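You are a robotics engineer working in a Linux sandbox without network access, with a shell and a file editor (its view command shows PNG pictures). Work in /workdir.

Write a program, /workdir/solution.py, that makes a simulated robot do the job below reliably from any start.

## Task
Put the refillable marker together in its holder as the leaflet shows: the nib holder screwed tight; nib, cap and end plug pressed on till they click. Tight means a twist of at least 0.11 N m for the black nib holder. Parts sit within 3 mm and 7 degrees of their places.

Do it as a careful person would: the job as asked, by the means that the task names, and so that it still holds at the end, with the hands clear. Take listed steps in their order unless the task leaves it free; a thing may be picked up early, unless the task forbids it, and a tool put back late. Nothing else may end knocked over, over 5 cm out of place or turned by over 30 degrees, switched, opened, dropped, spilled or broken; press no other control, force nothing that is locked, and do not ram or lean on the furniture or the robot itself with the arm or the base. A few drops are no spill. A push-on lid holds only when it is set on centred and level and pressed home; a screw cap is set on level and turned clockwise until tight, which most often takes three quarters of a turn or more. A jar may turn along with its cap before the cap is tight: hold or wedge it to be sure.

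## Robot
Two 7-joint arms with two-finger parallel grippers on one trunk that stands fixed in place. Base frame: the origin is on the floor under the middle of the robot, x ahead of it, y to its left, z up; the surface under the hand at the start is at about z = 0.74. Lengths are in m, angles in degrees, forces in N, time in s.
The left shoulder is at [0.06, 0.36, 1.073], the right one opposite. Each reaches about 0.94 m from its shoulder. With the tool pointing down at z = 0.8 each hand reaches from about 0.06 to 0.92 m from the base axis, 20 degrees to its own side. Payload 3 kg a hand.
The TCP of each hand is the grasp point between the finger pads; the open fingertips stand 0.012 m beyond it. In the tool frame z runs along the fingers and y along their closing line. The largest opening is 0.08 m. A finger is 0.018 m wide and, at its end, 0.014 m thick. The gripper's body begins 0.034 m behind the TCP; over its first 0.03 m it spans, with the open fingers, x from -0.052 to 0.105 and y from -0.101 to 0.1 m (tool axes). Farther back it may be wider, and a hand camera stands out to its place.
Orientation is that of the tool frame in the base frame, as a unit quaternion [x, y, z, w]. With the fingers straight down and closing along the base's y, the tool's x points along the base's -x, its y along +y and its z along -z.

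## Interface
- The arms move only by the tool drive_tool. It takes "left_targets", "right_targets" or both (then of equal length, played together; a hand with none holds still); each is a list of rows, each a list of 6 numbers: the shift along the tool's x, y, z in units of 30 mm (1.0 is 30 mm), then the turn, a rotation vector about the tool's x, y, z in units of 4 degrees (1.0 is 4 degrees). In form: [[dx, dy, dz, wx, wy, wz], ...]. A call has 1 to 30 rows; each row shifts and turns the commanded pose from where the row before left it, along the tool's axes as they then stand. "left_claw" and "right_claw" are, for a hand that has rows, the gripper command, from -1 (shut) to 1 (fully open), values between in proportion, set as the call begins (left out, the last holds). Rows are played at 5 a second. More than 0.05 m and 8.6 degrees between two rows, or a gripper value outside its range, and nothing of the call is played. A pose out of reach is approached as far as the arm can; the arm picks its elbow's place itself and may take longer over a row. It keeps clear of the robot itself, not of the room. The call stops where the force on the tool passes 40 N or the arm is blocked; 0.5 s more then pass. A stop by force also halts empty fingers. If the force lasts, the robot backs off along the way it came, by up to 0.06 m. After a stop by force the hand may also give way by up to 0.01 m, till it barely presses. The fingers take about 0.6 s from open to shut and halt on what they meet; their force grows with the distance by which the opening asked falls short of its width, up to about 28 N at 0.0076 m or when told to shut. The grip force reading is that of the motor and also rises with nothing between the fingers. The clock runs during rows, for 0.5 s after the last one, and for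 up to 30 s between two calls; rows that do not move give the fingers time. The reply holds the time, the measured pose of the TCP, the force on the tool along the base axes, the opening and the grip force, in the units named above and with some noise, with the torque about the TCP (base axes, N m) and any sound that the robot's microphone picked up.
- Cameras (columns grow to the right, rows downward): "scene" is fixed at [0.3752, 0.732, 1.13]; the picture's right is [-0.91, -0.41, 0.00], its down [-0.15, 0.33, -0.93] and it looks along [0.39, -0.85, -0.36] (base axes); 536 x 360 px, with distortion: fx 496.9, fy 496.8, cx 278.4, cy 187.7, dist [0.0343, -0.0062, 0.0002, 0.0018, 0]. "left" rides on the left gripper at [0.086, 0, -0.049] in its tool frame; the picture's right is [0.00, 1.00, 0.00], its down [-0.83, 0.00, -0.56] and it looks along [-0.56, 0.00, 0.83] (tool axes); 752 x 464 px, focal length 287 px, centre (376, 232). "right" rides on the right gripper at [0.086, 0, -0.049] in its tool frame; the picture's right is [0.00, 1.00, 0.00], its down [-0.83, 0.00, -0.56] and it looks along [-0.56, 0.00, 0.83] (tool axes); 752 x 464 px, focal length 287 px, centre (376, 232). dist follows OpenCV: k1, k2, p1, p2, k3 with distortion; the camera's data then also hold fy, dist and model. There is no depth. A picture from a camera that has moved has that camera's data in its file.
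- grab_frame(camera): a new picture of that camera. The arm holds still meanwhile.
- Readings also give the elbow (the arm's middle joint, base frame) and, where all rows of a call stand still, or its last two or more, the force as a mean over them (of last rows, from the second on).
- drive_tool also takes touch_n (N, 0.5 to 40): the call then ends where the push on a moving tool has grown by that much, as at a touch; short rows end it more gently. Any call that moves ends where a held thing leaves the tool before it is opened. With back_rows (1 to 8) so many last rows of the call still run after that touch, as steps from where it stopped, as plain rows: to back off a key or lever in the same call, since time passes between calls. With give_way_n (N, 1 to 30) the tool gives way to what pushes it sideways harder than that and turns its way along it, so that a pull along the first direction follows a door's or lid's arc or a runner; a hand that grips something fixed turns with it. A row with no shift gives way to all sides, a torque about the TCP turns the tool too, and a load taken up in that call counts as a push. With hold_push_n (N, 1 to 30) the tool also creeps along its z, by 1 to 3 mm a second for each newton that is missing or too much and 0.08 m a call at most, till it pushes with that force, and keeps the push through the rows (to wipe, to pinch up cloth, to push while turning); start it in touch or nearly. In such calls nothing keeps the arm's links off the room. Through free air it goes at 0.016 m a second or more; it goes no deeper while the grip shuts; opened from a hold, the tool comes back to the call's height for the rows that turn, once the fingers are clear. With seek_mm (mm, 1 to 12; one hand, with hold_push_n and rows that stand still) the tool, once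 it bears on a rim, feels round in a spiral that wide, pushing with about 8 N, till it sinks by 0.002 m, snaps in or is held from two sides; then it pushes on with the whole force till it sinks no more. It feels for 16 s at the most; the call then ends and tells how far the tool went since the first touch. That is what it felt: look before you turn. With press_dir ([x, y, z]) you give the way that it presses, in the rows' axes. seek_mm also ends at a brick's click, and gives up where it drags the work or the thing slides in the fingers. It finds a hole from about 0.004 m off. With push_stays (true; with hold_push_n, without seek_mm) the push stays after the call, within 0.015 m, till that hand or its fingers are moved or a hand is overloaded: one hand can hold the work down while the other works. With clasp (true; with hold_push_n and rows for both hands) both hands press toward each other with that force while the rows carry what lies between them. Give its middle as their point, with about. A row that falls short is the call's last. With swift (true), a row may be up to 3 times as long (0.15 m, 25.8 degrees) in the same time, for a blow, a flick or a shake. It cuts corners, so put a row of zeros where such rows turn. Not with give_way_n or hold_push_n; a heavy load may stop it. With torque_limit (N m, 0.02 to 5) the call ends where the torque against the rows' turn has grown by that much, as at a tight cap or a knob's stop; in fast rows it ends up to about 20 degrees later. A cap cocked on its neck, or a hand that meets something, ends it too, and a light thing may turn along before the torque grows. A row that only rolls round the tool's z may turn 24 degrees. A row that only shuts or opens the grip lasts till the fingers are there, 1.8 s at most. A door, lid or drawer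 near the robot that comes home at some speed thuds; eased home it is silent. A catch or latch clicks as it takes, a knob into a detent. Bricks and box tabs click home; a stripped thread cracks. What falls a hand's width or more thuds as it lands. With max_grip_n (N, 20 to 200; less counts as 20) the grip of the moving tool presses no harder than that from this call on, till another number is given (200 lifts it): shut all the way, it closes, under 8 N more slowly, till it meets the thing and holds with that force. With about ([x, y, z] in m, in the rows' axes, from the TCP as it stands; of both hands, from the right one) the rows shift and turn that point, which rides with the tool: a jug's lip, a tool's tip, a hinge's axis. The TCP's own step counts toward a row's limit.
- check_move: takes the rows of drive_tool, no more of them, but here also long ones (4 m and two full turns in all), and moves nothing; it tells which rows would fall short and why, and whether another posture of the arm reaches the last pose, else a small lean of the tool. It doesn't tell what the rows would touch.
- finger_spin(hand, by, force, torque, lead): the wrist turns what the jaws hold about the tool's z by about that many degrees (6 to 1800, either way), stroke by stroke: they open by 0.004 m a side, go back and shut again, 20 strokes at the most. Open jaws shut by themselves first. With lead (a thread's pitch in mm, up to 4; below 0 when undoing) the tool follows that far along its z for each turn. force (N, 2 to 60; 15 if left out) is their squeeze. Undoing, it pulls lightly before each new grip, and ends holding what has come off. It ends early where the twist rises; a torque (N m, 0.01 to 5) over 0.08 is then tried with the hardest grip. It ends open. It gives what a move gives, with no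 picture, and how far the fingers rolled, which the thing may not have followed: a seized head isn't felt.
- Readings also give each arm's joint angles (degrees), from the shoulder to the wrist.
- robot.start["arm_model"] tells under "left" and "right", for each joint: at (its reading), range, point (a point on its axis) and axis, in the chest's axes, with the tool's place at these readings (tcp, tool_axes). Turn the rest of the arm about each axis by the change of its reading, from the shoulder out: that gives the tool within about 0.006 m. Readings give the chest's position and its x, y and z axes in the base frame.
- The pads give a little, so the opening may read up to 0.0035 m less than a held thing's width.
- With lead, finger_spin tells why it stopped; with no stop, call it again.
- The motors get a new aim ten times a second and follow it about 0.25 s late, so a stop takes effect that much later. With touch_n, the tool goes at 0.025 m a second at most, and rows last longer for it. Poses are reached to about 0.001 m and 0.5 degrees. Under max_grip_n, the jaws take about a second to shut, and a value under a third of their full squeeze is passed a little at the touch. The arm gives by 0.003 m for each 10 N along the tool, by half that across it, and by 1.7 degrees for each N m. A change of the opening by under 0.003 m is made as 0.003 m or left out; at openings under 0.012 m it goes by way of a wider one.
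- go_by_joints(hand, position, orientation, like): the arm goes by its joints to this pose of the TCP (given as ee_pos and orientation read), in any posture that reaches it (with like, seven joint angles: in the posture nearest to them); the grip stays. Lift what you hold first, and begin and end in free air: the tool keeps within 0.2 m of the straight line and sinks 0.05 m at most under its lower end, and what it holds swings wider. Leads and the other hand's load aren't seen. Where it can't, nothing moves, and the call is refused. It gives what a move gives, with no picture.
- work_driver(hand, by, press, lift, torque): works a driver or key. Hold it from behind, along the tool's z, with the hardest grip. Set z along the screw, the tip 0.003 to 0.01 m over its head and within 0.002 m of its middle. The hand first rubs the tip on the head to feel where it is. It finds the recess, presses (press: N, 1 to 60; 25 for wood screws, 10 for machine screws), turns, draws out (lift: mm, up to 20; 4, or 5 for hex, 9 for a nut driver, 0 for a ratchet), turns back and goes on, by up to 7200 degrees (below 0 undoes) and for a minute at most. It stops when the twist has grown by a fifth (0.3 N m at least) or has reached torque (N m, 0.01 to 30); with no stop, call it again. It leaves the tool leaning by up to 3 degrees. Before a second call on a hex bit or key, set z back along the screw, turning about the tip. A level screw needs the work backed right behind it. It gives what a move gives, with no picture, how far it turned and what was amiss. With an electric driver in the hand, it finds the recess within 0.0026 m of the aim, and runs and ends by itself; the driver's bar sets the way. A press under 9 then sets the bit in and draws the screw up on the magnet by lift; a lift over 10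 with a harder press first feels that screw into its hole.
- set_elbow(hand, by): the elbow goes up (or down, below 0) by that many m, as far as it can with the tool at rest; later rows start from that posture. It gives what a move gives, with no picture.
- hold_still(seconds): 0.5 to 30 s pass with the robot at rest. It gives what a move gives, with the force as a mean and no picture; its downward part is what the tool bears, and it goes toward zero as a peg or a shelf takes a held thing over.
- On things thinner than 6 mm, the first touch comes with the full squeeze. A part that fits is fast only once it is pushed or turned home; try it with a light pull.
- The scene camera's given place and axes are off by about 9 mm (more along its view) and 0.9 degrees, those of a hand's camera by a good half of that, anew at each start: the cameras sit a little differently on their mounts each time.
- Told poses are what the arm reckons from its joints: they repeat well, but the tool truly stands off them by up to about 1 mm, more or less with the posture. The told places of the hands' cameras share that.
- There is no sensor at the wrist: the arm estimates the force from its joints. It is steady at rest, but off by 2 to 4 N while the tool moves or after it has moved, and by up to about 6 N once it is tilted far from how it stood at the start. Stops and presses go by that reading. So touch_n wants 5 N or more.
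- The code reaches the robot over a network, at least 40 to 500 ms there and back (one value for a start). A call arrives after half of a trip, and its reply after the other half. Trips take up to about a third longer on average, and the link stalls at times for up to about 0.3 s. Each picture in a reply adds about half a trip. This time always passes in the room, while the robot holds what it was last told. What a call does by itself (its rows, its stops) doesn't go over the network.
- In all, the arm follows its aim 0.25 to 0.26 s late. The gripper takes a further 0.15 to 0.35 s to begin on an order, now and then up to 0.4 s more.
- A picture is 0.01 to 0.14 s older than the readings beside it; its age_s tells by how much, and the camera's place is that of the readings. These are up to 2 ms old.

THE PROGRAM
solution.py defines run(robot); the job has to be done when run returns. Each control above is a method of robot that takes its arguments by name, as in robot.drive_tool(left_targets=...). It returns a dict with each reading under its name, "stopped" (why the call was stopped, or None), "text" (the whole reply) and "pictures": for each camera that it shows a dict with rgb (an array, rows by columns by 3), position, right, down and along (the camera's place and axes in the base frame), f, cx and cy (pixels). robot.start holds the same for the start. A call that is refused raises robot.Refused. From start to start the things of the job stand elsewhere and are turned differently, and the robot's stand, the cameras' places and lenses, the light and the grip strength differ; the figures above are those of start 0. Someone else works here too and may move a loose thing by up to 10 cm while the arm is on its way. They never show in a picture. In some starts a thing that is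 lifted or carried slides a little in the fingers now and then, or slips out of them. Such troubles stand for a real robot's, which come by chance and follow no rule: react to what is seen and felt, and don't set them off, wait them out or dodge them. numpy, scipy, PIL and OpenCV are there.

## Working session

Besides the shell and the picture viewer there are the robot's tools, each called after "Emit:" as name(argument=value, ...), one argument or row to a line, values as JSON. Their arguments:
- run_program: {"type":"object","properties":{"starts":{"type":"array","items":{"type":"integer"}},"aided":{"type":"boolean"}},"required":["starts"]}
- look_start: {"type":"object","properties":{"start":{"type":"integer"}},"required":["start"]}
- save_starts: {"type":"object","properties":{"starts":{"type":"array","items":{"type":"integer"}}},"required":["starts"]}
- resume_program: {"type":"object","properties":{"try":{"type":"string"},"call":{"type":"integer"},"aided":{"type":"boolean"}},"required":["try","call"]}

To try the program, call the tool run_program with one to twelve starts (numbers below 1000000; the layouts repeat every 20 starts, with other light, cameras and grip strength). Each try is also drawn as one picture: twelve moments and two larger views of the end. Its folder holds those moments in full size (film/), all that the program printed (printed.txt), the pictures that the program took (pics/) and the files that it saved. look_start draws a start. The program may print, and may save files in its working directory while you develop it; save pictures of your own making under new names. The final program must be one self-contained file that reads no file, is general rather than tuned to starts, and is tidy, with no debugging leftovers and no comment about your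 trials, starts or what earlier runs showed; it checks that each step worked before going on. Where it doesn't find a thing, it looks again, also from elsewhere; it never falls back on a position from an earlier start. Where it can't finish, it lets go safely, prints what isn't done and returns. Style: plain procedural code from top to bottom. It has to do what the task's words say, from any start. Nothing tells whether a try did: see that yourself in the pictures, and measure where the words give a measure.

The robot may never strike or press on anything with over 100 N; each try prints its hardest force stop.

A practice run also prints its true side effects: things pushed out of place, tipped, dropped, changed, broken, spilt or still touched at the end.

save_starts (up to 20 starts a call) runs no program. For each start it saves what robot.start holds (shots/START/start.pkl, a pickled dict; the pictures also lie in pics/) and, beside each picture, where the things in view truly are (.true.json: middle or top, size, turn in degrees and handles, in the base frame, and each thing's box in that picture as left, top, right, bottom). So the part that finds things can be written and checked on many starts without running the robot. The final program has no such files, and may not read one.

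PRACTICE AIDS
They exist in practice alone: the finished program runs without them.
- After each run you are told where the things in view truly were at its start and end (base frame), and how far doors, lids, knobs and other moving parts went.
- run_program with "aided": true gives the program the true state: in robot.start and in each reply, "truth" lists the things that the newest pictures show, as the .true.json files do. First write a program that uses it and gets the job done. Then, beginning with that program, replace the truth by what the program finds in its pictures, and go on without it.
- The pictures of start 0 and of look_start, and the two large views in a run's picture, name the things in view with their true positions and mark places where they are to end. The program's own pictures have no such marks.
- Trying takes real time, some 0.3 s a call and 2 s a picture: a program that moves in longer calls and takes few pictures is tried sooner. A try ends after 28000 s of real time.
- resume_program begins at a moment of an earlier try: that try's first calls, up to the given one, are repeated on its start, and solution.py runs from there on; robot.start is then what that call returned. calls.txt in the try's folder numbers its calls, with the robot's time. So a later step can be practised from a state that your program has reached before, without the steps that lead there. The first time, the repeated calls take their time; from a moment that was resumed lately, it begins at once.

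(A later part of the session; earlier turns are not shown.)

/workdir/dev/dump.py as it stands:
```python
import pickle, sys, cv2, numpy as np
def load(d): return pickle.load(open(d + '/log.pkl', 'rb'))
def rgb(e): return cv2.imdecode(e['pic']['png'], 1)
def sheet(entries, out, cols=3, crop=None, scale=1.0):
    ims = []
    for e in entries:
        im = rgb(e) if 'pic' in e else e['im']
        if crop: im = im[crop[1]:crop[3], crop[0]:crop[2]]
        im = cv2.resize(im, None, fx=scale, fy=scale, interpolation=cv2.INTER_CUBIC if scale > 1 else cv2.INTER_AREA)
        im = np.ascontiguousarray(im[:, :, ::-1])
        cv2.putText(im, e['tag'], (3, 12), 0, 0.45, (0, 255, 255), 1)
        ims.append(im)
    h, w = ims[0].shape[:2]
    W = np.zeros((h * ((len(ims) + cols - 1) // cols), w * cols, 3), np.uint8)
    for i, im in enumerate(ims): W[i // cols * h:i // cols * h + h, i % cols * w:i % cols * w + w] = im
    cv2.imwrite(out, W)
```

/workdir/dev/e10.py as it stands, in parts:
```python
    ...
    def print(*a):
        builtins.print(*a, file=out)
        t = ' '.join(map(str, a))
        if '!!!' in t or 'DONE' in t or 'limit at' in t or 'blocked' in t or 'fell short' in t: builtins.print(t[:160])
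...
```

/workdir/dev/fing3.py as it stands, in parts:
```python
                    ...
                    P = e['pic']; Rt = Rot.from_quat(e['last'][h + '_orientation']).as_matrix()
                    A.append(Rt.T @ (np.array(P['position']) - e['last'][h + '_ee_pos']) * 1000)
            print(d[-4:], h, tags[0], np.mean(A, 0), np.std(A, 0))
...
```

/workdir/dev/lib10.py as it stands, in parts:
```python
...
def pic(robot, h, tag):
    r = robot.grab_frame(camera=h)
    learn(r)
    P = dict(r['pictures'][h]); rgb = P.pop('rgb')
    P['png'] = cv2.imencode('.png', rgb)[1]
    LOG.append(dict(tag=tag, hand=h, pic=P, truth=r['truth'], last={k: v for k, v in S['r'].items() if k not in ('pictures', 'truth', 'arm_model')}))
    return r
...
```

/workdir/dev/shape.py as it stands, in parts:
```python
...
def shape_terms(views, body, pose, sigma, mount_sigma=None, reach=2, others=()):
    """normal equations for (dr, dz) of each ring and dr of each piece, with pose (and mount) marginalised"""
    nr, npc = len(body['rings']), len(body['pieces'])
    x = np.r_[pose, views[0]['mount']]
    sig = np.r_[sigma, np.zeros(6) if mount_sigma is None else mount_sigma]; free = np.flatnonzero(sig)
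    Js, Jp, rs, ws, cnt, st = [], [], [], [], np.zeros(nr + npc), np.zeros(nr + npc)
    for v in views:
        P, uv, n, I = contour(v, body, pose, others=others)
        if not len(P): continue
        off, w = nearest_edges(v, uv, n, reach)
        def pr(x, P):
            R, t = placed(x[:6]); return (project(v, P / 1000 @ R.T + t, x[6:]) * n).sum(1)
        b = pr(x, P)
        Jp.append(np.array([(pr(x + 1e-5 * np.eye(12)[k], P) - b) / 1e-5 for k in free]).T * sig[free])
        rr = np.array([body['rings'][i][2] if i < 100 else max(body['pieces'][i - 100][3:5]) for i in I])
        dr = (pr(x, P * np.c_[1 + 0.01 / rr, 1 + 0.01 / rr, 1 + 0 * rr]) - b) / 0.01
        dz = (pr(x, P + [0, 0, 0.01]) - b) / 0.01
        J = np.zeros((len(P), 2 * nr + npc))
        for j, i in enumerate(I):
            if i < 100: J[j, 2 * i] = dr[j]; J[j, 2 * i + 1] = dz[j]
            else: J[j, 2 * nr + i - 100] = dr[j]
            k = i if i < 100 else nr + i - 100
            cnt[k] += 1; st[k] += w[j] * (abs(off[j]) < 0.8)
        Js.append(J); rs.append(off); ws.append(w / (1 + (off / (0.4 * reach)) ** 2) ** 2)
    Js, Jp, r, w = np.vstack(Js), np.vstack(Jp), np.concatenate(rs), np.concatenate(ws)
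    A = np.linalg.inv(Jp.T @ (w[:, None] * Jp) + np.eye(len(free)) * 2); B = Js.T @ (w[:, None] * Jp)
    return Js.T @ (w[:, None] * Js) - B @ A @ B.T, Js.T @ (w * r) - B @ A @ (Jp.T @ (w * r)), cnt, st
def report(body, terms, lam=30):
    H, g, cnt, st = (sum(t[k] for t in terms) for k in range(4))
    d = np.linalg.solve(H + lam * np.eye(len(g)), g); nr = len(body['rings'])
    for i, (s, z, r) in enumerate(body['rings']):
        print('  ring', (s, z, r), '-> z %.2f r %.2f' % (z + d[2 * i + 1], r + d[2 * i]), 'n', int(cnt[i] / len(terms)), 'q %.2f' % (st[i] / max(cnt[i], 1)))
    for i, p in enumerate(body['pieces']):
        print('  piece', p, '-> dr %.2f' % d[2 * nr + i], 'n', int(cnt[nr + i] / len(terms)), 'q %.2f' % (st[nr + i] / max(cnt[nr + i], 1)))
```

```bash
cd /workdir && cat > dev/vis.py <<'EOF'
import numpy as np, cv2
from scipy.spatial.transform import Rotation as Rot

def turn(rotvec): return Rot.from_rotvec(rotvec).as_matrix()
def Rz(d): return turn([0, 0, np.radians(d)])

def make_view(pic, told, mount, opening):
    R = np.array([pic['right'], pic['down'], pic['along']], float).T @ turn(told[3:]).T
    img = np.sqrt(cv2.GaussianBlur(pic['rgb'].astype(np.float32), (0, 0), 0.7) + 8) * 16
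    return dict(img=img, rgb=pic['rgb'], R=R, p=np.array(pic['position'], float) - R @ told[:3], opening=opening,
                f=pic['f'], c=np.array([pic['cx'], pic['cy']], float), mount=mount)

def camera(view, mount=None):
    mount = view['mount'] if mount is None else mount
    return view['R'] @ turn(mount[3:]), view['p'] + view['R'] @ mount[:3]

def project(view, X, mount=None):
    R, p = camera(view, mount)
    Y = (X - p) @ R
    return view['f'] * Y[..., :2] / np.maximum(Y[..., 2:], 1e-3) + view['c']

def sample(img, uv):
    flat = uv.reshape(-1, 2).astype(np.float32)
    pad = -len(flat) % 1024
    flat = np.vstack([flat, np.zeros((pad, 2), np.float32)]).reshape(-1, 1024, 2)
    out = cv2.remap(img, flat, None, cv2.INTER_LINEAR, borderMode=cv2.BORDER_REPLICATE)
    return out.reshape(-1, *img.shape[2:])[:uv[..., 0].size].reshape(*uv.shape[:-1], *img.shape[2:])

def corners(n):
    return 2 * np.pi * (np.arange(n) + 0.5 * (n == 4)) / n

# piece: (sides, z0, z1, r0, r1) ; ring: (sides, z, r)   in mm
def hidden(pieces, X, eye):
    out = np.zeros(len(X), bool)
    D = eye - X
    for sides, z0, z1, r0, r1 in pieces:
        n = sides or 24
        a = corners(n) + np.pi / n
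        k = 1.0 if sides else np.cos(np.pi / n)
        slope = (r1 - r0) / (z1 - z0) * k
        N = np.vstack([np.c_[np.cos(a), np.sin(a), np.full(n, -slope)], [0, 0, 1], [0, 0, -1]])
        d = np.r_[np.full(n, r0 * k - slope * z0), z1, -z0] - 0.1
        gap, rate = d - X @ N.T, D @ N.T
        t = gap / np.where(np.abs(rate) < 1e-9, 1e-9, rate)
        enter = np.where(rate < 0, t, 0).max(1)
        leave = np.where(rate >= 0, t, 1).min(1)
        out |= np.maximum(enter, 0) < np.minimum(leave, 1)
    return out

def outline(body, eye, gap=1.5):
    """eye in mm, body frame -> points, tangents, ids"""
    P, T, I = [], [], []
    def line(a, b, i):
        a, b = np.array(a, float), np.array(b, float)
        n = int(np.linalg.norm(b - a) / gap)
        if n >= 1:
            s = (np.arange(n) + 0.5) / n
            P.append(a + np.outer(s, b - a)); T.append(np.tile((b - a) / np.linalg.norm(b - a), (n, 1))); I.extend([i] * n)
    for i, (a, b) in enumerate(body.get('lines', [])): line(a, b, 200 + i)
    for i, (sides, z, r) in enumerate(body['rings']):
        if sides:
            a = np.r_[corners(sides), corners(sides)[0]]
            V = np.c_[np.cos(a), np.sin(a), 0 * a] * r / np.cos(np.pi / sides) + [0, 0, z]
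            for j in range(sides): line(0.92 * V[j] + 0.08 * V[j + 1], 0.08 * V[j] + 0.92 * V[j + 1], i)
        else:
            n = max(12, int(2 * np.pi * r / gap))
            a = 2 * np.pi * np.arange(n) / n
            P.append(np.c_[r * np.cos(a), r * np.sin(a), np.full(n, z)]); T.append(np.c_[-np.sin(a), np.cos(a), 0 * a]); I.extend([i] * n)
    for i, (sides, z0, z1, r0, r1) in enumerate(body['pieces']):
        slope = (r1 - r0) / (z1 - z0)
        if sides:
            a = corners(sides)
            facing = eye[0] * np.cos(a + np.pi / sides) + eye[1] * np.sin(a + np.pi / sides) > r0 + slope * (eye[2] - z0)
            angles, k = a[facing != np.roll(facing, 1)], 1 / np.cos(np.pi / sides)
        else:
            c = (r0 + slope * (eye[2] - z0)) / max(np.hypot(eye[0], eye[1]), 1e-6)
            angles, k = (np.arctan2(eye[1], eye[0]) + np.array([-1, 1]) * np.arccos(c) if abs(c) < 1 else []), 1
        for a in angles:
            u = np.array([np.cos(a), np.sin(a), 0]) * k
            line(u * r0 + [0, 0, z0], u * r1 + [0, 0, z1], 100 + i)
    P, T, I = np.vstack(P), np.vstack(T), np.array(I)
    keep = ~hidden(body['pieces'] + body.get('screens', []), P, eye)
    return P[keep], T[keep], I[keep]

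def placed(pose):
    """pose: x y z tiltx tilty yaw(rad)"""
    return turn([pose[3], pose[4], 0]) @ turn([0, 0, pose[5]]), np.array(pose[:3])

def contour(view, body, frame, mount=None, gap=1.5, others=()):
    R, t = frame
    eye = camera(view, mount)[1]
    P, T, I = outline(body, (eye - t) @ R * 1000, gap)
    X = P @ R.T / 1000 + t
    uv = project(view, X, mount)
    d = project(view, X + T @ R.T * 1e-4, mount) - uv
    n = d[:, ::-1] * [1, -1] / np.maximum(np.linalg.norm(d, axis=1, keepdims=True), 1e-9)
    h, w = view['img'].shape[:2]
    keep = (uv[:, 0] > 3) & (uv[:, 0] < w - 4) & (uv[:, 1] > 3) & (uv[:, 1] < h - 4)
    for b, q in others:
        Ro, to = placed(q)
        keep &= ~hidden(b['pieces'], (X - to) @ Ro * 1000, (eye - to) @ Ro * 1000)
    return P[keep], uv[keep], n[keep], I[keep]

def nearest_edges(view, uv, n, reach):
    s = np.arange(-reach - 1, reach + 1.01, 0.5)
    t = n[:, ::-1] * [1, -1]
    line = uv[:, None] + s[None, :, None] * n[:, None]
    prof = sum(sample(view['img'], line + k * t[:, None]) for k in (-1, 0, 1)) / 3
    g = np.linalg.norm(prof[:, 2:] - prof[:, :-2], axis=2)
    s = s[1:-1]
    peak = (g[:, 1:-1] >= g[:, :-2]) & (g[:, 1:-1] > g[:, 2:])
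    merit = np.where(peak, g[:, 1:-1] * np.exp(-(s[1:-1] / reach) ** 2), 0)
    j = merit.argmax(1) + 1
    i = np.arange(len(g))
    a, b, c = g[i, j - 1], g[i, j], g[i, j + 1]
    off = s[j] + 0.25 * (a - c) / np.minimum(a - 2 * b + c, -1e-6)
    ok = merit.max(1) > 0
    return np.where(ok, off, 0), np.where(ok, np.clip((b - 2) / 8, 0, 1), 0)

def draw(view, items, scale=3, crop=None, mount=None, gamma=1.0):
    im = cv2.resize((255 * (view['rgb'] / 255.) ** gamma).astype(np.uint8), None, fx=scale, fy=scale, interpolation=cv2.INTER_CUBIC)
    allp = []
    for body, pose in items:
        P, uv, n, I = contour(view, body, placed(pose) if len(pose) == 6 else pose, mount)
        allp.append(uv)
        for u in uv: cv2.circle(im, tuple(int(round(v)) for v in (u + 0.5) * scale - 0.5), 1, (255, 0, 0), -1)
    if crop:
        u = np.vstack(allp); c = ((u.min(0) + u.max(0)) / 2 * scale).astype(int) if len(u) else np.array([376, 232]) * scale
        im = cv2.copyMakeBorder(im, crop[1], crop[1], crop[0], crop[0], 0)
        im = im[c[1] + crop[1] // 2:c[1] + crop[1] // 2 + crop[1], c[0] + crop[0] // 2:c[0] + crop[0] // 2 + crop[0]]
    return im

def edge_score(view, uv, n, cap=14.0):
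    g = np.linalg.norm(sample(view['img'], uv + n) - sample(view['img'], uv - n), axis=-1) / 2
    return np.minimum(g / cap, 1).mean(-1)

def search(view, body, pose, shifts, others=(), gap=3.0):
    R, t = placed(pose)
    P, uv, n, I = contour(view, body, (R, t), gap=gap, others=others)
    if len(P) < 8: return np.array(pose, float), 0.0
    score = edge_score(view, project(view, (P @ R.T / 1000 + t) + shifts[:, None]), n)
    k = score.argmax()
    return np.r_[t + shifts[k], pose[3:]], score[k]

def lattice(half, step):
    axes = [np.arange(-h, h + step / 2, step) for h in half]
    return np.stack(np.meshgrid(*axes), -1).reshape(-1, len(half))

PAD = [((9, 1.5, 7.5), (9, 8, 7.5)), ((9, 9.3, -7), (9, 9.3, 5)), ((-8, 8.1, -8), (7, 8.1, -8)), ((-9, 1, -8), (-9, 7, -8)), ((-9, 0, -7.5), (-9, 0, -2.5))]
def pads(view):
    w = np.array([0, view['opening'] * 500, 0])
    return dict(pieces=[], rings=[], lines=[(np.add(a, w) * s, np.add(b, w) * s) for s in ([1, 1, 1], [1, -1, 1]) for a, b in PAD])

def refine(views, body, pose, sigma, told=None, reaches=(3, 2, 2, 1.5, 1.5), others=(), prior=None, verbose=False, use_pads=True):
    x = np.r_[pose, views[0]['mount']].astype(float)
    x0 = np.r_[pose if prior is None else prior, x[6:] if told is None else told]
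    sig = np.r_[sigma, np.zeros(6) if told is None else [0.006] * 3 + [0.01] * 3]
    free = np.flatnonzero(sig)
    for reach in reaches:
        found = []
        for v in views:
            for b, frame in [(body, None)] + [(pads(v), (v['R'], v['p']))] * (told is not None and use_pads):
                P, uv, n, I = contour(v, b, frame or placed(x[:6]), x[6:], others=() if frame else others, gap=0.75 if frame else 1.5)
                if len(P) == 0: continue
                off, w = nearest_edges(v, uv, n, reach)
                found.append((v, P / 1000, uv + off[:, None] * n, n, frame, w, I))
        if not found: return x[:6], x[6:], 0.0
        def misfit(x):
            moving, out = placed(x[:6]), []
            for v, P, goal, n, frame, *_ in found:
                R, t = frame or moving
                out.append(((project(v, P @ R.T + t, x[6:]) - goal) * n).sum(1))
            return np.concatenate(out)
        w = np.concatenate([f[5] for f in found])
        for _ in range(3):
            r = misfit(x)
            J = np.array([(misfit(x + 1e-5 * np.eye(12)[k]) - r) / 1e-5 for k in free]).T * sig[free]
            W = w / (1 + (r / (0.4 * reach)) ** 2) ** 2 / 1.5 ** 2
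            x[free] -= sig[free] * np.linalg.solve(J.T @ (W[:, None] * J) + np.eye(len(free)), J.T @ (W * r) + (x - x0)[free] / sig[free])
    r = misfit(x)
    quality = float(np.mean(w * (np.abs(r) < 0.8)))
    if verbose: return x[:6], x[6:], quality, r, w, np.concatenate([f[6] for f in found])
    return x[:6], x[6:], quality

def mount_from_pads(views, mount):
    """Coarse camera place from the dark pads."""
    mount = np.array(mount)
    Rm = turn(mount[3:])
    for half, step in (([0.012, 0.012, 0.022], 0.001), ([0.001] * 3, 0.00025)):
        shifts = lattice(half, step) @ Rm.T
        score = 0
        for v in views:
            P, uv, n, I = contour(v, pads(v), (v['R'], v['p']), mount, gap=2.5)
            core = project(v, np.array([[9, s * (v['opening'] * 500 + 4.5), -8] for s in (-1, 1)])[(uv[:, 0] > np.median(uv[:, 0])) * 1] @ v['R'].T / 1000 + v['p'], mount)
            n = n * np.sign(((uv - core) * n).sum(1))[:, None] * (1 + 1000 * step)
            at = project(v, (P / 1000 - shifts[:, None]) @ v['R'].T + v['p'], mount)
            grey = v['img'].mean(2)
            score = score + np.clip((sample(grey, at + n) - sample(grey, at - n)) / 30, -1, 1).mean(1)
        mount[:3] += shifts[score.argmax()]
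    return mount
EOF
cat > dev/data.py <<'EOF'
import sys, glob; sys.path.insert(0, '/workdir/dev')
from dump import load as load0, rgb, sheet, pickle
from vis import *
np.set_printoptions(precision=2, suppress=True, linewidth=200)
HOLD = 'steel marker holder'
a = np.radians(34.215)
CAM_R = np.array([[0, 1, 0], [-np.cos(a), 0, -np.sin(a)], [-np.sin(a), 0, np.cos(a)]]).T
def load(d):
    L = load0(d)
    for h in ('left', 'right'):
        A = [Rot.from_quat(e['last'][h + '_orientation']).as_matrix().T @ (np.array(e['pic']['position']) - e['last'][h + '_ee_pos'])
             for e in L if e['hand'] == h and ('grip' in e['tag'] or 'screw' in e['tag'])]
        for e in L:
            if e['hand'] == h and 'told' not in e: e['told'] = np.r_[np.mean(A, 0), Rot.from_matrix(CAM_R).as_rotvec()]
    return L
def V(e, mount=None):
    p = dict(e['pic']); p['rgb'] = rgb(e)
    return make_view(p, e['told'], e['told'].copy() if mount is None else mount, e['last'][e['hand'] + '_opening'])
def T(e, n):
    for t in e['truth']:
        if t['name'] == n: return t
def grid(ims, out, cols):
    sheet([dict(im=i, tag=t) for i, t in ims], out, cols)
def holder(a=49.8, zt=21.8, ro=17.9, ri=11.85, zs=47.9):
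    return dict(pieces=[(4, 0, zt, a, a), (6, zt, zs, ro, ro)], rings=[(4, zt, a), (6, zt, ro), (6, zs, ro), (6, zs, ri)])
EOF
sed -i 's/P, uv, n, I = contour(v, body, pose, others=others)/P, uv, n, I = contour(v, body, placed(pose), others=others)/' dev/shape.py
cat > dev/cal2.py <<'EOF'
from shape import *
import time
from scipy.optimize import least_squares
def calibrate(views, body, pose, told, use_pads=True):
    m = mount_from_pads(views[:2], told)
    obs = []
    for v in views:
        v['mount'] = m
        p, s = search(v, body, pose, lattice([0.01, 0.01, 0], 0.001))
        p, _, q = refine([v], body, p, [.01, .01, .003, 0, 0, .05], reaches=(3, 2))
        obs.append((v, *contour(v, body, placed(p), gap=6)[:2], None))
        obs.append((v, *contour(v, pads(v), (v['R'], v['p']))[:2], (v['R'], v['p'])))
    x = np.r_[pose, told]; sig = np.r_[.05, .05, 1e-5, 1e-5, 1e-5, .3, [0.006] * 3, [0.01] * 3]
    def res(y):
        z = x + y * sig; out = [y]
        for v, P, uv, fr in obs:
            R, t = fr or placed(z[:6]); out.append((project(v, P / 1000 @ R.T + t, z[6:]) - uv).ravel() / 3)
        return np.concatenate(out)
    x = x + least_squares(res, np.zeros(12)).x * sig
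    for v in views: v['mount'] = x[6:]
    return refine(views, body, x[:6], [.05, .05, 0, 0, 0, .3], told, use_pads=use_pads)
if __name__ == '__main__':
  B = holder(); terms = []; M = {}; offs = []
  use = len(sys.argv) > 1
  for d in sorted(glob.glob('runs/011_*')):
    L = load(d)
    for h in ('left', 'right'):
        es = [e for e in L if e['hand'] == h and e['tag'].startswith(('cal', 'survey'))]
        t = T(es[1], HOLD); p0 = np.r_[t['centre'][:2], 0.74, 0, 0, np.radians(t['yaw'])]
        b = dict(B, screens=[(0, 22, 115, 12, 12), (0, 115, 142, 8, 8)] if h == 'right' else [])
        views = [V(e) for e in es]; told = es[0]['told']; t0 = time.time()
        pose, m, q = calibrate(views, b, p0, told, use)
        for v in views: v['mount'] = m
        o = np.zeros((10, 2))
        for v in views:
            P, uv, n, I = contour(v, pads(v), (v['R'], v['p']), gap=0.75); off, w = nearest_edges(v, uv, n, 1.5 if use else 5)
            for i in range(10): o[i] += (off * w)[I == 200 + i].sum(), w[I == 200 + i].sum()
        offs.append(o[:, 0] / o[:, 1])
        print(d[-4:], h[0], (pose - p0)[:2] * 1000, np.degrees(pose - p0)[5].round(1), (m - told)[:3] * 1000, 'q %.2f' % q, offs[-1].round(1), round(time.time() - t0, 1))
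        M[d, h] = m, pose
  print(np.median(offs, 0), np.std(offs, 0)); print([n[I == 200 + i][0] for i in range(10)])
  pickle.dump(M, open('dev/mounts.pkl', 'wb'))
EOF
python dev/cal2.py
```

```text
t100 l [-0.89  0.2 ] 0.7 [ 1.84  1.44 -5.06] q 0.82 [-0.9 -3.7 -3.8  1.9 -3.8  2.9 -5.  -2.8  0.9 -4.2] 0.4
t100 r [ 0.12 -1.08] -0.1 [-4.31 -5.77 -0.24] q 0.89 [-1.5  0.2 -0.9  1.1 -0.8  1.  -0.1 -0.1 -1.8  0.9] 0.3
t101 l [-0.43  0.41] 0.4 [ 0.57 -1.26 -2.98] q 0.90 [ 1.4 -3.1 -0.4  3.6 -3.4 -1.9 -1.6 -4.2 -3.7 -0.4] 0.3
t101 r [-0.31  1.06] 0.5 [ 5.55 -0.04 -5.05] q 0.92 [ 1.4 -3.3 -0.9  4.  -3.7 -1.2 -3.2 -4.6 -3.5 -1.7] 0.3
t102 l [ 0.32 -0.85] -0.8 [-4.88  0.15  9.43] q 0.87 [ 1.3  1.6  3.4  3.8  0.8 -3.3  2.5 -1.1 -2.6  3.2] 0.3
t102 r [-0.54 -0.4 ] -0.3 [-3.1   4.48 -8.15] q 0.88 [ 1.9 -0.8  2.3  4.3 -1.9 -0.9 -0.6 -3.2 -3.2  0.6] 0.3
t103 l [-0.09  0.83] -0.3 [  6.66   5.28 -13.31] q 0.85 [ 0.5 -2.  -0.4  3.4 -2.8 -0.4 -1.6 -3.3 -3.1 -0.6] 0.3
t103 r [-0.32  0.81] -0.9 [ 5.58 -3.02 -6.93] q 0.87 [ 1.8  0.5  4.3  2.1 -1.4 -3.2 -0.9 -2.7  0.4  0.8] 0.3
t104 l [-0.25 -0.41] -0.3 [ 6.19  0.44 -9.41] q 0.86 [ 3.9 -2.1  2.6  1.4 -3.2 -3.8 -0.7 -2.  -2.6  0. ] 0.3
t104 r [-0.65  0.89] -0.2 [ 2.25 -2.19 -5.59] q 0.93 [ 1.9 -0.2 -3.4  3.8 -1.6 -1.3 -2.2 -3.9 -2.8 -1.9] 0.3
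t106 l [0.77 0.7 ] -0.3 [  4.74  -2.44 -13.43] q 0.83 [ 1.3  2.9 -0.5  0.1  1.  -2.8  1.9 -1.8  1.9  3.6] 0.3
t106 r [-0.44 -0.6 ] -0.5 [-4.93 -4.88  1.5 ] q 0.82 [-0.3  2.1  2.9  2.9  0.9 -0.   1.1 -0.2 -3.1  1.4] 0.3
t107 l [ 0.53 -0.02] 0.3 [ 3.06  1.   -3.33] q 0.91 [ 0.5  0.8  2.3  3.5 -0.3 -1.4 -1.4 -3.8 -4.3  0.2] 0.3
t107 r [ 1.   -0.39] 0.1 [ 4.36 -1.25 -5.98] q 0.88 [ 2.9 -0.2  4.  -0.5 -1.8 -2.6 -0.8 -4.6 -0.5  0.6] 0.4
t108 l [-0.16  0.85] 0.3 [-6.27 -0.01  9.57] q 0.88 [ 4.6 -2.9  3.2 -0.2 -3.4 -4.4 -0.8 -2.3 -2.3  0.1] 0.3
t108 r [0.09 0.41] 0.2 [-4.56  2.28  1.65] q 0.83 [ 1.4 -2.   1.3  3.2 -3.5 -1.2 -2.1 -5.   1.5 -0.4] 0.3
t109 l [1.12 0.18] -0.1 [-0.81  2.95 -2.46] q 0.79 [-0.5  2.6  3.5  2.6  0.1  0.8 -2.9 -3.8 -3.5 -0.2] 0.3
t109 r [1.25 0.33] -0.1 [2.88 2.6  0.25] q 0.95 [ 1.8 -0.6  1.8  4.2 -1.3 -1.5 -0.2 -2.7 -3.8  0.7] 0.3
t110 l [0.26 1.22] 0.8 [-3.16 -2.6  -0.09] q 0.81 [ 2.3 -0.6  2.6  4.5 -1.3 -0.4 -1.  -2.3 -3.  -0.4] 0.3
t110 r [-0.18  0.17] 0.3 [ 6.42 -0.91  0.98] q 0.90 [ 4.8  0.6  2.  -1.4 -0.4 -4.5  1.8 -3.3  0.4  2.3] 0.3
t111 l [1.25 0.69] -0.4 [ 3.72  3.08 -3.42] q 0.84 [ 1.5 -3.6 -1.1  3.5 -2.8 -1.9 -1.7 -4.2 -3.5 -0.7] 0.3
t111 r [0.65 0.16] -0.8 [  8.82  -0.2  -13.11] q 0.89 [-1.4  0.3  1.   2.  -1.2 -0.1 -3.4 -4.8 -4.  -1. ] 0.3
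rt37 l [0.14 1.44] 0.4 [-2.98  3.42 -0.14] q 0.87 [ 0.6  0.2  1.3  2.9 -0.4 -0.3  0.2 -0.6 -2.5  0.8] 0.3
rt37 r [-0.68 -0.09] 0.1 [  6.65   6.48 -10.66] q 0.90 [ 0.8 -0.1  1.5  3.1 -0.4 -0.7  2.1  0.4 -3.1  2.6] 0.3
[ 1.37 -0.24  1.6   2.99 -1.36 -1.25 -0.89 -3.   -2.86  0.14] [1.61 1.89 2.14 1.61 1.49 1.72 1.82 1.55 1.81 1.65]
[array([ 0., -1.]), array([-0.92,  0.39]), array([-0.91, -0.41]), array([ 0., -1.]), array([-0.96,  0.26]), array([-0.,  1.]), array([-0.88, -0.48]), array([-0.87,  0.5 ]), array([-0.,  1.]), array([-0.94, -0.35])]
```

```bash
cd /workdir && cat > dev/cal4.py <<'EOF'
from cal2 import *
import vis
from scipy.optimize import least_squares
M = pickle.load(open('dev/mounts.pkl', 'rb'))
D = []
for d in sorted(glob.glob('runs/011_*')):
    L = load(d)
    for h in ('left', 'right'):
        es = [e for e in L if e['hand'] == h and e['tag'].startswith(('cal', 'survey'))]
        m = M[d, h][0]; views = [V(e, m) for e in es]
        m2 = mount_from_pads(views, m)
        for reach in (3, 2, 2):
            F = []
            for v in views:
                P, uv, n, I = contour(v, pads(v), (v['R'], v['p']), m2, gap=0.75); off, w = nearest_edges(v, uv, n, reach)
                F.append((P, uv + off[:, None] * n, n, w, I))
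            P, g, n, w, I = (np.concatenate(k) for k in zip(*F))
            v0 = dict(views[0], R=np.eye(3), p=np.zeros(3))
            s = least_squares(lambda y: ((project(v0, P / 1000, m2 + y * [1e-3, 1e-3, 1e-3, 1e-4, 1e-4, 1e-4]) - g) * n).sum(1) * w, np.zeros(6) , loss='soft_l1', method='trf', x_scale=1, bounds=([-9] * 3 + [-1e-3] * 3, [9] * 3 + [1e-3] * 3))
            m2 = m2 + np.r_[s.x[:3] * 1e-3, 0, 0, 0]
        D.append((v0, P, g, n, w, I - 200, m, m2))
print('pad - holder mount', np.mean([(k[7] - k[6])[:3] for k in D], 0) * 1000, np.std([(k[7] - k[6])[:3] for k in D], 0) * 1000)
def res(y, per=False):
    out = []
    for k, (v0, P, g, n, w, I, m, m2) in enumerate(D):
        dP = y[:15].reshape(5, 3)[I % 5] * np.where(I[:, None] >= 5, [1, -1, 1], 1)
        dm = y[15 + 6 * k:21 + 6 * k] * 1e-3
        out += [((project(v0, (P + dP) / 1000, m + dm) - g) * n).sum(1) * w * 0.3, dm[:3] / 0.0007, dm[3:] / 0.003]
    return np.concatenate(out + [y[:15] / 1.0])
s = least_squares(res, np.zeros(15 + 6 * len(D)), loss='soft_l1')
for (a, b), dd in zip(PAD, s.x[:15].reshape(5, 3)): print(np.round(np.add(a, dd), 2).tolist(), np.round(np.add(b, dd), 2).tolist())
print(s.x[15:].reshape(-1, 6).mean(0), s.x[15:].reshape(-1, 6).std(0), np.sqrt(np.mean(s.fun ** 2)) / 0.3)
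EOF
python dev/cal4.py
```

```text
pad - holder mount [-0.04 -0.3  -0.84] [0.58 0.59 0.59]
[7.83, 1.64, 8.91] [7.83, 8.14, 8.91]
[9.18, 9.19, -7.08] [9.18, 9.19, 4.92]
[-7.88, 7.39, -7.89] [7.12, 7.39, -7.89]
[-7.26, 0.92, -7.58] [-7.26, 6.92, -7.58]
[-8.89, 0.27, -7.53] [-8.89, 0.27, -2.53]
[ 0.01 -0.25 -0.04  0.19 -0.16  0.29] [0.54 0.47 0.52 0.9  0.75 2.34] 0.40808913207198794
```

```bash
cd /workdir && python - <<'EOF'
import re
s=open('dev/vis.py').read()
s=re.sub(r"PAD = .*\n","PAD = [((7.8, 1.6, 8.9), (7.8, 8.1, 8.9)), ((9.2, 9.2, -7), (9.2, 9.2, 5)), ((-7.9, 7.4, -7.9), (7.1, 7.4, -7.9)), ((-7.3, 1, -7.6), (-7.3, 7, -7.6)), ((-8.9, 0.3, -7.5), (-8.9, 0.3, -2.5))]\n",s)
open('dev/vis.py','w').write(s)
EOF
python dev/cal4.py; python dev/cal2.py pads | cut -c1-130 | tail -27 | head -25 | awk 'NR%3==1'
cat > dev/parts.py <<'EOF'
import numpy as np
PARTS = {
 'marker barrel': dict(pieces=[(6, 0, 85, 10, 10), (0, 85, 105, 8, 8)], rings=[(6, 0, 10), (6, 85, 10), (0, 105, 8), (0, 105, 6)], tray=[(6, 0, 20, 15, 15)]),
 'teal ink cartridge': dict(pieces=[(0, 0, 108, 5.5, 5.5)], rings=[(0, 0.5, 5.5), (0, 10, 5.5), (0, 16, 5.5), (0, 92, 5.5), (0, 98, 5.5), (0, 107.5, 5.3)], tray=[(0, 0, 20, 10, 10)]),
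 'teal collar': dict(pieces=[(0, 0, 8, 12, 12)], rings=[(0, 0, 12), (0, 8, 12), (0, 8, 9)], tray=[]),
 'black nib holder': dict(pieces=[(0, 0, 16, 12, 12), (0, 16, 36, 9.5, 9.5), (0, 36, 42, 7.5, 7.5)], rings=[(0, 0, 12), (0, 16, 12), (0, 36, 9.5), (0, 42, 7.5)], tray=[]),
 'felt nib': dict(pieces=[(0, 0, 14, 3.5, 3.5), (0, 14, 22, 6, 6), (0, 22, 28, 3.5, 3.5), (0, 28, 34, 3.5, 1)], rings=[(0, 0, 3.5), (0, 14, 6), (0, 22, 6), (0, 22, 3.5)], tray=[(0, 0, 14, 9, 9)]),
 'white marker cap': dict(pieces=[(0, 0, 60, 12, 12)], rings=[(0, 0, 12), (0, 60, 12), (0, 60, 5.5)], tray=[]),
 'teal end plug': dict(pieces=[(0, 0, 6, 5, 5), (0, 6, 14, 11, 11)], rings=[(0, 6, 11), (0, 13.5, 11)], tray=[]),
}
EOF
cat > dev/p1.py <<'EOF'
from shape import *
from parts import PARTS
M = pickle.load(open('dev/mounts.pkl', 'rb'))
def tpose(e, name):
    t = T(e, name)
    return np.r_[t['centre'][:2], t['foot_top_z'][0], 0, 0, np.radians(t['yaw'])]
if __name__ == '__main__':
    d = 'runs/011_start107'; L = load(d); ims = []
    for tag in ('pre', 'high'):
        for name, b in PARTS.items():
            e = [e for e in L if e['tag'] == name + ':' + tag][0]; v = V(e, M[d, e['hand']][0])
            b = dict(b, screens=b['tray'] if tag == 'pre' else [])
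            p, s = search(v, b, tpose(e, name), lattice([.002, .002, 0], .0005))
            p, _, q = refine([v], b, p, [.002, .002, .0005, .005, .005, .03])
            print(name, tag, (p - tpose(e, name))[:3] * 1000, round(q, 2))
            big = name in ('marker barrel', 'teal ink cartridge', 'white marker cap')
            ims.append((draw(v, [(b, p)], 2 if big else 3, (260, 540), gamma=0.7), name))
    grid(ims, 'm1.png', 7)
EOF
python dev/p1.py
```

```text
pad - holder mount [ 0.03 -0.3  -0.08] [0.55 0.6  0.56]
[7.26, 1.73, 9.35] [7.26, 8.23, 9.35]
[9.38, 9.07, -7.0] [9.38, 9.07, 5.0]
[-7.9, 7.34, -7.9] [7.1, 7.34, -7.9]
[-6.95, 1.11, -7.65] [-6.95, 7.11, -7.65]
[-8.69, 0.22, -7.52] [-8.69, 0.22, -2.52]
[ 0.01 -0.25 -0.02  0.23 -0.26  0.18] [0.53 0.46 0.52 1.07 0.84 2.76] 0.4242122523689312
t100 l [-0.96 -0.13] 0.1 [ 2.45  0.25 -3.78] q 0.83 [-0.2  0.1 -0.3 -0.1  0.1 -0.2 -0.  -0.1  0.  -0. ] 0.4
t101 r [0.11 0.76] 0.4 [ 5.65 -1.26 -4.93] q 0.88 [-0.1  0.1 -0.3 -0.3  0.3 -0.5  0.1 -0.2 -0.7 -0.1] 0.4
t103 l [-0.39  0.43] -0.5 [  6.52   4.61 -13.09] q 0.84 [-0.3  0.1 -0.3 -0.1  0.2 -0.1  0.  -0.1 -0.3  0.1] 0.4
t104 r [-0.09  0.32] -0.3 [ 0.88 -3.53 -5.22] q 0.86 [-0.1  0.  -0.1 -0.2  0.4 -0.3  0.1 -0.1 -0.4 -0.2] 0.4
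t107 l [ 0.33 -0.13] 0.2 [ 3.66  0.72 -3.45] q 0.87 [-0.4  0.4 -0.2 -0.3  0.4 -0.4 -0.  -0.2 -0.1  0. ] 0.4
t108 r [0.22 0.28] 0.3 [-4.43  1.53  1.52] q 0.82 [-0.5  0.1 -0.3  0.  -0.3  0.   0.1 -0.3 -1.1  0.7] 0.4
t110 l [0.28 1.32] 0.6 [-2.92 -2.52  0.02] q 0.84 [ 0.6 -0.1  0.2  0.5  0.1  0.  -0.1  0.2  0.4 -0.5] 0.4
t111 r [ 0.96 -0.39] -0.6 [ 10.33  -1.06 -12.94] q 0.81 [-0.9  0.1 -0.3 -0.3  0.1 -0.3  0.  -0.3 -1.1  0.6] 0.4
[-0.19  0.03 -0.14  0.04  0.04 -0.08  0.01 -0.08 -0.29  0.01] [0.36 0.14 0.2  0.28 0.23 0.28 0.1  0.15 0.4  0.32]
marker barrel pre [-0.05  0.19  0.59] 0.8
teal ink cartridge pre [-1.12  0.07 -0.1 ] 0.91
teal collar pre [ 1.9  -0.5  -0.24] 0.62
black nib holder pre [ 2.72 -0.06 -0.05] 0.54
felt nib pre [2.05 0.01 0.1 ] 0.47
white marker cap pre [ 1.4  -0.5   0.68] 0.67
teal end plug pre [ 1.2  -0.42  0.01] 0.67
marker barrel high [ 0.46 -0.56  0.39] 0.72
teal ink cartridge high [ 1.11 -1.22  0.04] 0.8
teal collar high [ 2.28 -1.6  -0.05] 0.58
black nib holder high [ 2.28  1.1  -0.09] 0.64
felt nib high [3.45 1.06 0.16] 0.67
white marker cap high [ 2.18 -0.39  0.35] 0.48
teal end plug high [1.65 0.27 0.01] 0.66
```

View /workdir/m1.png

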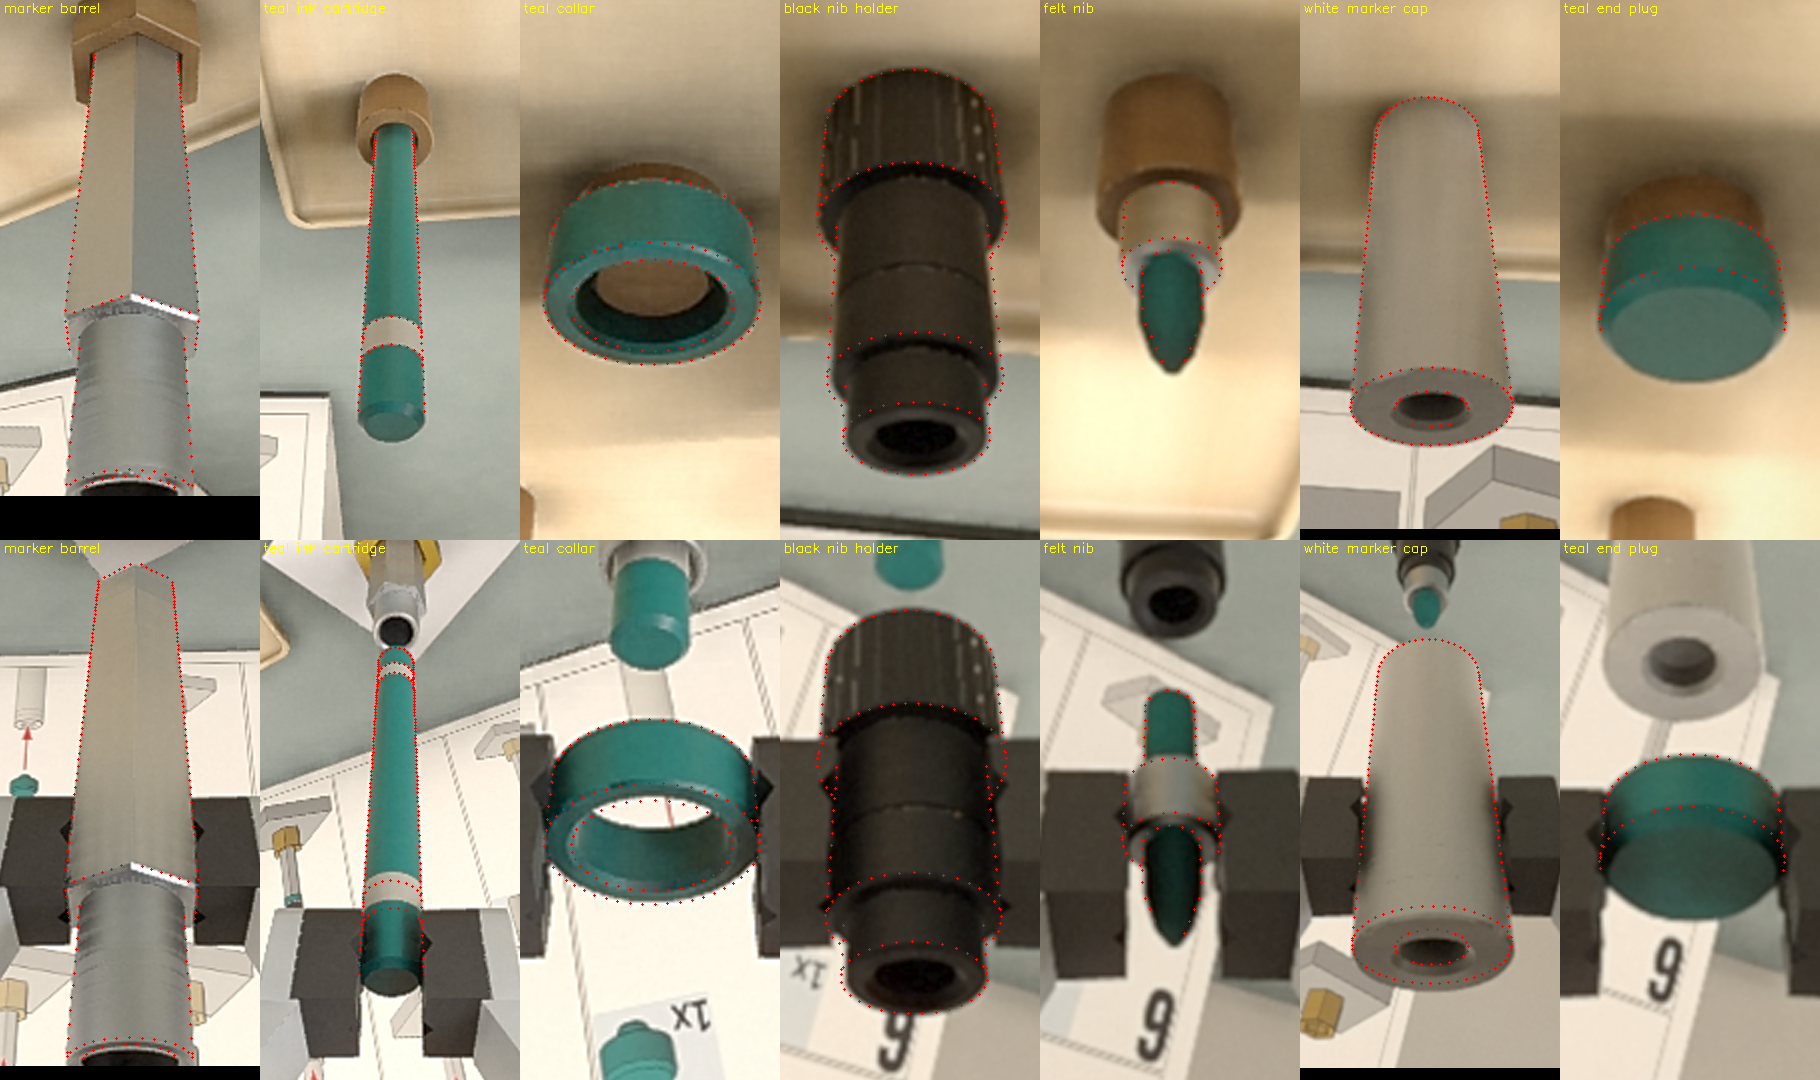

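```bash
cd /workdir && sed -i 's/return refine(views, body, x\[:6\], \[.05, .05, 0, 0, 0, .3\], told/return refine(views, body, np.r_[x[:2], 0.74, x[3:6]], [.05, .05, 0.001, 0, 0, .3], told/; s/(pose - p0)\[:2\] \* 1000/(pose - p0)[:3] * 1000/' dev/cal2.py && python dev/cal2.py pads | cut -c1-70 | head -24 && cat > dev/p2.py <<'EOF'
from p1 import *
def ent(L, tag): return [e for e in L if e['tag'] == tag][0]
if __name__ == '__main__':
  Ls = {d: load(d) for d in sorted(glob.glob('runs/011_*'))}
  for name, b0 in PARTS.items():
    terms = []; E = []; H = []
    for d, L in Ls.items():
        b = dict(b0, screens=b0['tray'])
        es = [ent(L, name + ':' + t) for t in ('above', 'pre')]; vs = [V(e, M[d, e['hand']][0]) for e in es]
        t0 = tpose(es[0], name)
        p, s = search(vs[0], b, t0, lattice([.003, .003, 0], .0005))
        sg = [.003, .003, .002, .01, .01, .03]
        p, _, q = refine(vs, b, p, sg, reaches=(4, 3, 2, 2, 1.5))
        terms.append(shape_terms(vs, b, p, sg)); E.append(np.r_[(p - t0)[:3] * 1000, np.degrees(p - t0)[3:], q])
        for tag in ('lift', 'high'):
            e = ent(L, name + ':' + tag); v = V(e, M[d, e['hand']][0]); t1 = tpose(e, name)
            p, s = search(v, b0, t1, lattice([.003, .003, 0.001], .0005))
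            p, _, q = refine([v], b0, p, sg, reaches=(4, 3, 2, 2, 1.5))
            terms.append(shape_terms([v], b0, p, sg))
            if v['R'][2, 2] < -0.999:
                R, t = placed(p); grip = t + R[:, 2] * (v['p'][2] - t[2])
                H.append(np.r_[(v['R'].T @ (grip - v['p']))[:2] * 1000, (p - t1)[2] * 1000, q])
    print(name, 'tray err', np.median(E, 0), np.std(E, 0)); print('   in hand', np.median(H, 0), np.std(H, 0))
    report(b0, terms)
EOF
python dev/p2.py
```

```text
t100 l [-1.06 -0.22 -1.13] 0.3 [ 2.33  0.23 -4.01] q 0.85 [-0.   0.1 -
t100 r [ 0.19 -1.09 -0.88] -0.0 [-4.16 -5.8   0.61] q 0.92 [-0.2  0.  
t101 l [-0.8  0.1 -0.2] 0.4 [ 0.05 -2.15 -3.07] q 0.86 [-0.5  0.1 -0.3
t101 r [ 0.11  0.75 -0.12] 0.4 [ 5.64 -1.23 -4.94] q 0.88 [-0.1  0.1 -
t102 l [ 0.45 -0.81 -0.17] -0.6 [-5.02  0.5   9.47] q 0.87 [-0.1 -0.1 
t102 r [-0.52 -0.38  0.05] -0.3 [-3.22  4.32 -8.37] q 0.89 [ 0.3 -0.  
t103 l [-0.44  0.46 -0.43] -0.4 [  6.45   4.5  -13.2 ] q 0.84 [-0.2  0
t103 r [-0.08  0.62  0.28] -0.6 [ 6.19 -3.42 -7.71] q 0.84 [-0.6  0.1 
t104 l [-0.43 -0.62  0.68] -0.3 [  5.46  -0.32 -10.55] q 0.85 [-0.3 -0
t104 r [ 0.02  0.34 -0.29] -0.4 [ 0.89 -3.46 -5.22] q 0.84 [-0.  -0.  
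t106 l [0.8  0.83 0.56] -0.2 [  4.99  -1.61 -14.3 ] q 0.83 [-0.3  0.1 
t106 r [-0.57 -0.45 -0.55] -0.4 [-4.61 -4.34  1.82] q 0.87 [ 0.  -0.  
t107 l [ 0.33 -0.15 -0.4 ] 0.2 [ 3.63  0.66 -3.54] q 0.87 [-0.4  0.3 -
t107 r [ 0.94 -0.44  0.64] 0.0 [ 4.54 -1.42 -6.8 ] q 0.89 [-0.1  0.  -
t108 l [-0.2   0.64  0.52] 0.2 [-6.67 -0.51  9.02] q 0.86 [ 0.   0.  -
t108 r [0.2  0.28 0.06] 0.3 [-4.43  1.53  1.52] q 0.82 [-0.5  0.1 -0.3
t109 l [ 1.07  0.42 -0.15] -0.3 [ 0.8   2.97 -2.33] q 0.77 [-0.8  0.5 
t109 r [ 1.26  0.31 -0.08] -0.1 [2.79 2.5  0.21] q 0.95 [ 0.   0.  -0.
t110 l [ 0.29  1.32 -0.06] 0.6 [-2.93 -2.53  0.01] q 0.84 [ 0.6 -0.1  
t110 r [-0.39  0.37  0.82] 0.3 [ 5.89 -0.41 -0.05] q 0.89 [ 0.3 -0.   
t111 l [ 0.8   0.22 -0.91] -0.3 [ 3.03  1.86 -3.6 ] q 0.81 [-0.2  0.  
t111 r [ 0.94 -0.38 -0.06] -0.6 [ 10.32  -1.05 -12.94] q 0.81 [-0.9  0
rt37 l [ 0.18  1.5  -0.5 ] 0.4 [-2.97  3.53  0.24] q 0.91 [ 0.4  0.  -
rt37 r [-1.05  0.28 -0.17] -0.0 [  5.81   6.68 -10.37] q 0.90 [-0.1  0
marker barrel tray err [-0.42  0.4   0.75 -0.01  0.04  0.03  0.74] [0.63 0.64 0.37 0.09 0.09 0.21 0.09]
   in hand [-0.6  -0.05  1.27  0.78] [0.8  0.09 0.46 0.06]
  ring (6, 0, 10) -> z 0.10 r 9.82 n 8 q 0.76
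  ring (6, 85, 10) -> z 84.94 r 9.93 n 33 q 0.60
  ring (0, 105, 8) -> z 105.02 r 7.97 n 24 q 0.64
  ring (0, 105, 6) -> z 104.98 r 5.91 n 18 q 0.61
  piece (6, 0, 85, 10, 10) -> dr -0.00 n 132 q 0.82
  piece (0, 85, 105, 8, 8) -> dr 0.01 n 31 q 0.75
teal ink cartridge tray err [ 0.3   0.04 -0.95  0.02  0.05 -0.    0.84] [1.01 0.67 0.49 0.15 0.04 0.   0.11]
   in hand [-2.17 -0.05 -2.2   0.77] [1.09 0.14 0.48 0.08]
  ring (0, 0.5, 5.5) -> z 0.35 r 5.49 n 8 q 0.69
  ring (0, 10, 5.5) -> z 10.13 r 5.55 n 8 q 0.77
  ring (0, 16, 5.5) -> z 16.24 r 5.27 n 8 q 0.58
  ring (0, 92, 5.5) -> z 91.88 r 5.64 n 16 q 0.50
  ring (0, 98, 5.5) -> z 97.99 r 5.47 n 16 q 0.85
  ring (0, 107.5, 5.3) -> z 107.50 r 5.30 n 0 q 0.00
  piece (0, 0, 108, 5.5, 5.5) -> dr -0.04 n 174 q 0.78
teal collar tray err [ 1.54 -0.08  0.15 -0.03  0.   -0.    0.52] [0.64 0.66 0.46 0.04 0.09 0.   0.05]
   in hand [-3.74 -0.09 -0.67  0.58] [1.1  0.19 0.61 0.05]
  ring (0, 0, 12) -> z 0.12 r 11.91 n 33 q 0.75
  ring (0, 8, 12) -> z 7.98 r 11.87 n 66 q 0.61
  ring (0, 8, 9) -> z 8.10 r 9.00 n 49 q 0.31
  piece (0, 0, 8, 12, 12) -> dr -0.08 n 13 q 0.55
black nib holder tray err [ 2.08  0.31 -0.12  0.09  0.17  0.    0.51] [0.67 0.56 0.32 0.16 0.18 0.   0.05]
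   in hand [-2.35  0.03 -0.08  0.64] [0.32 0.18 0.63 0.04]
  ring (0, 0, 12) -> z 0.01 r 11.87 n 33 q 0.89
  ring (0, 16, 12) -> z 16.08 r 11.88 n 45 q 0.51
  ring (0, 36, 9.5) -> z 35.99 r 9.38 n 35 q 0.45
  ring (0, 42, 7.5) -> z 42.02 r 7.41 n 41 q 0.50
  piece (0, 0, 16, 12, 12) -> dr -0.11 n 26 q 0.84
  piece (0, 16, 36, 9.5, 9.5) -> dr -0.12 n 34 q 0.38
  piece (0, 36, 42, 7.5, 7.5) -> dr -0.10 n 10 q 0.48
felt nib tray err [-0.55 -0.11  1.57  0.01 -0.02 -0.    0.7 ] [0.59 0.31 0.45 0.02 0.02 0.   0.06]
   in hand [-1.6   0.07  0.94  0.71] [1.06 0.13 0.41 0.04]
  ring (0, 0, 3.5) -> z -0.15 r 3.49 n 5 q 0.96
  ring (0, 14, 6) -> z 13.88 r 5.97 n 18 q 0.66
  ring (0, 22, 6) -> z 21.97 r 6.03 n 26 q 0.74
  ring (0, 22, 3.5) -> z 21.91 r 3.49 n 10 q 0.45
  piece (0, 0, 14, 3.5, 3.5) -> dr 0.02 n 9 q 0.97
  piece (0, 14, 22, 6, 6) -> dr 0.04 n 13 q 0.52
  piece (0, 22, 28, 3.5, 3.5) -> dr 0.04 n 10 q 0.85
  piece (0, 28, 34, 3.5, 1) -> dr 0.15 n 10 q 0.58
white marker cap tray err [ 0.05 -0.11  0.91 -0.08 -0.16  0.    0.75] [0.86 0.27 0.49 0.13 0.13 0.   0.11]
   in hand [-0.35  0.03  1.27  0.67] [0.65 0.08 0.4  0.09]
  ring (0, 0, 12) -> z 0.05 r 12.08 n 33 q 0.75
  ring (0, 60, 12) -> z 59.95 r 11.98 n 66 q 0.68
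  ring (0, 60, 5.5) -> z 60.02 r 5.52 n 30 q 0.43
  piece (0, 0, 60, 12, 12) -> dr 0.04 n 106 q 0.76
teal end plug tray err [-0.41 -0.03  0.24 -0.01 -0.08  0.    0.73] [0.82 0.28 0.37 0.02 0.02 0.   0.07]
   in hand [-1.34  0.01 -0.58  0.66] [0.8  0.17 0.74 0.09]
  ring (0, 6, 11) -> z 6.16 r 10.99 n 31 q 0.87
  ring (0, 13.5, 11) -> z 13.39 r 11.00 n 35 q 0.53
  piece (0, 0, 6, 5, 5) -> dr -0.04 n 0 q 0.29
  piece (0, 6, 14, 11, 11) -> dr -0.05 n 13 q 0.76
```

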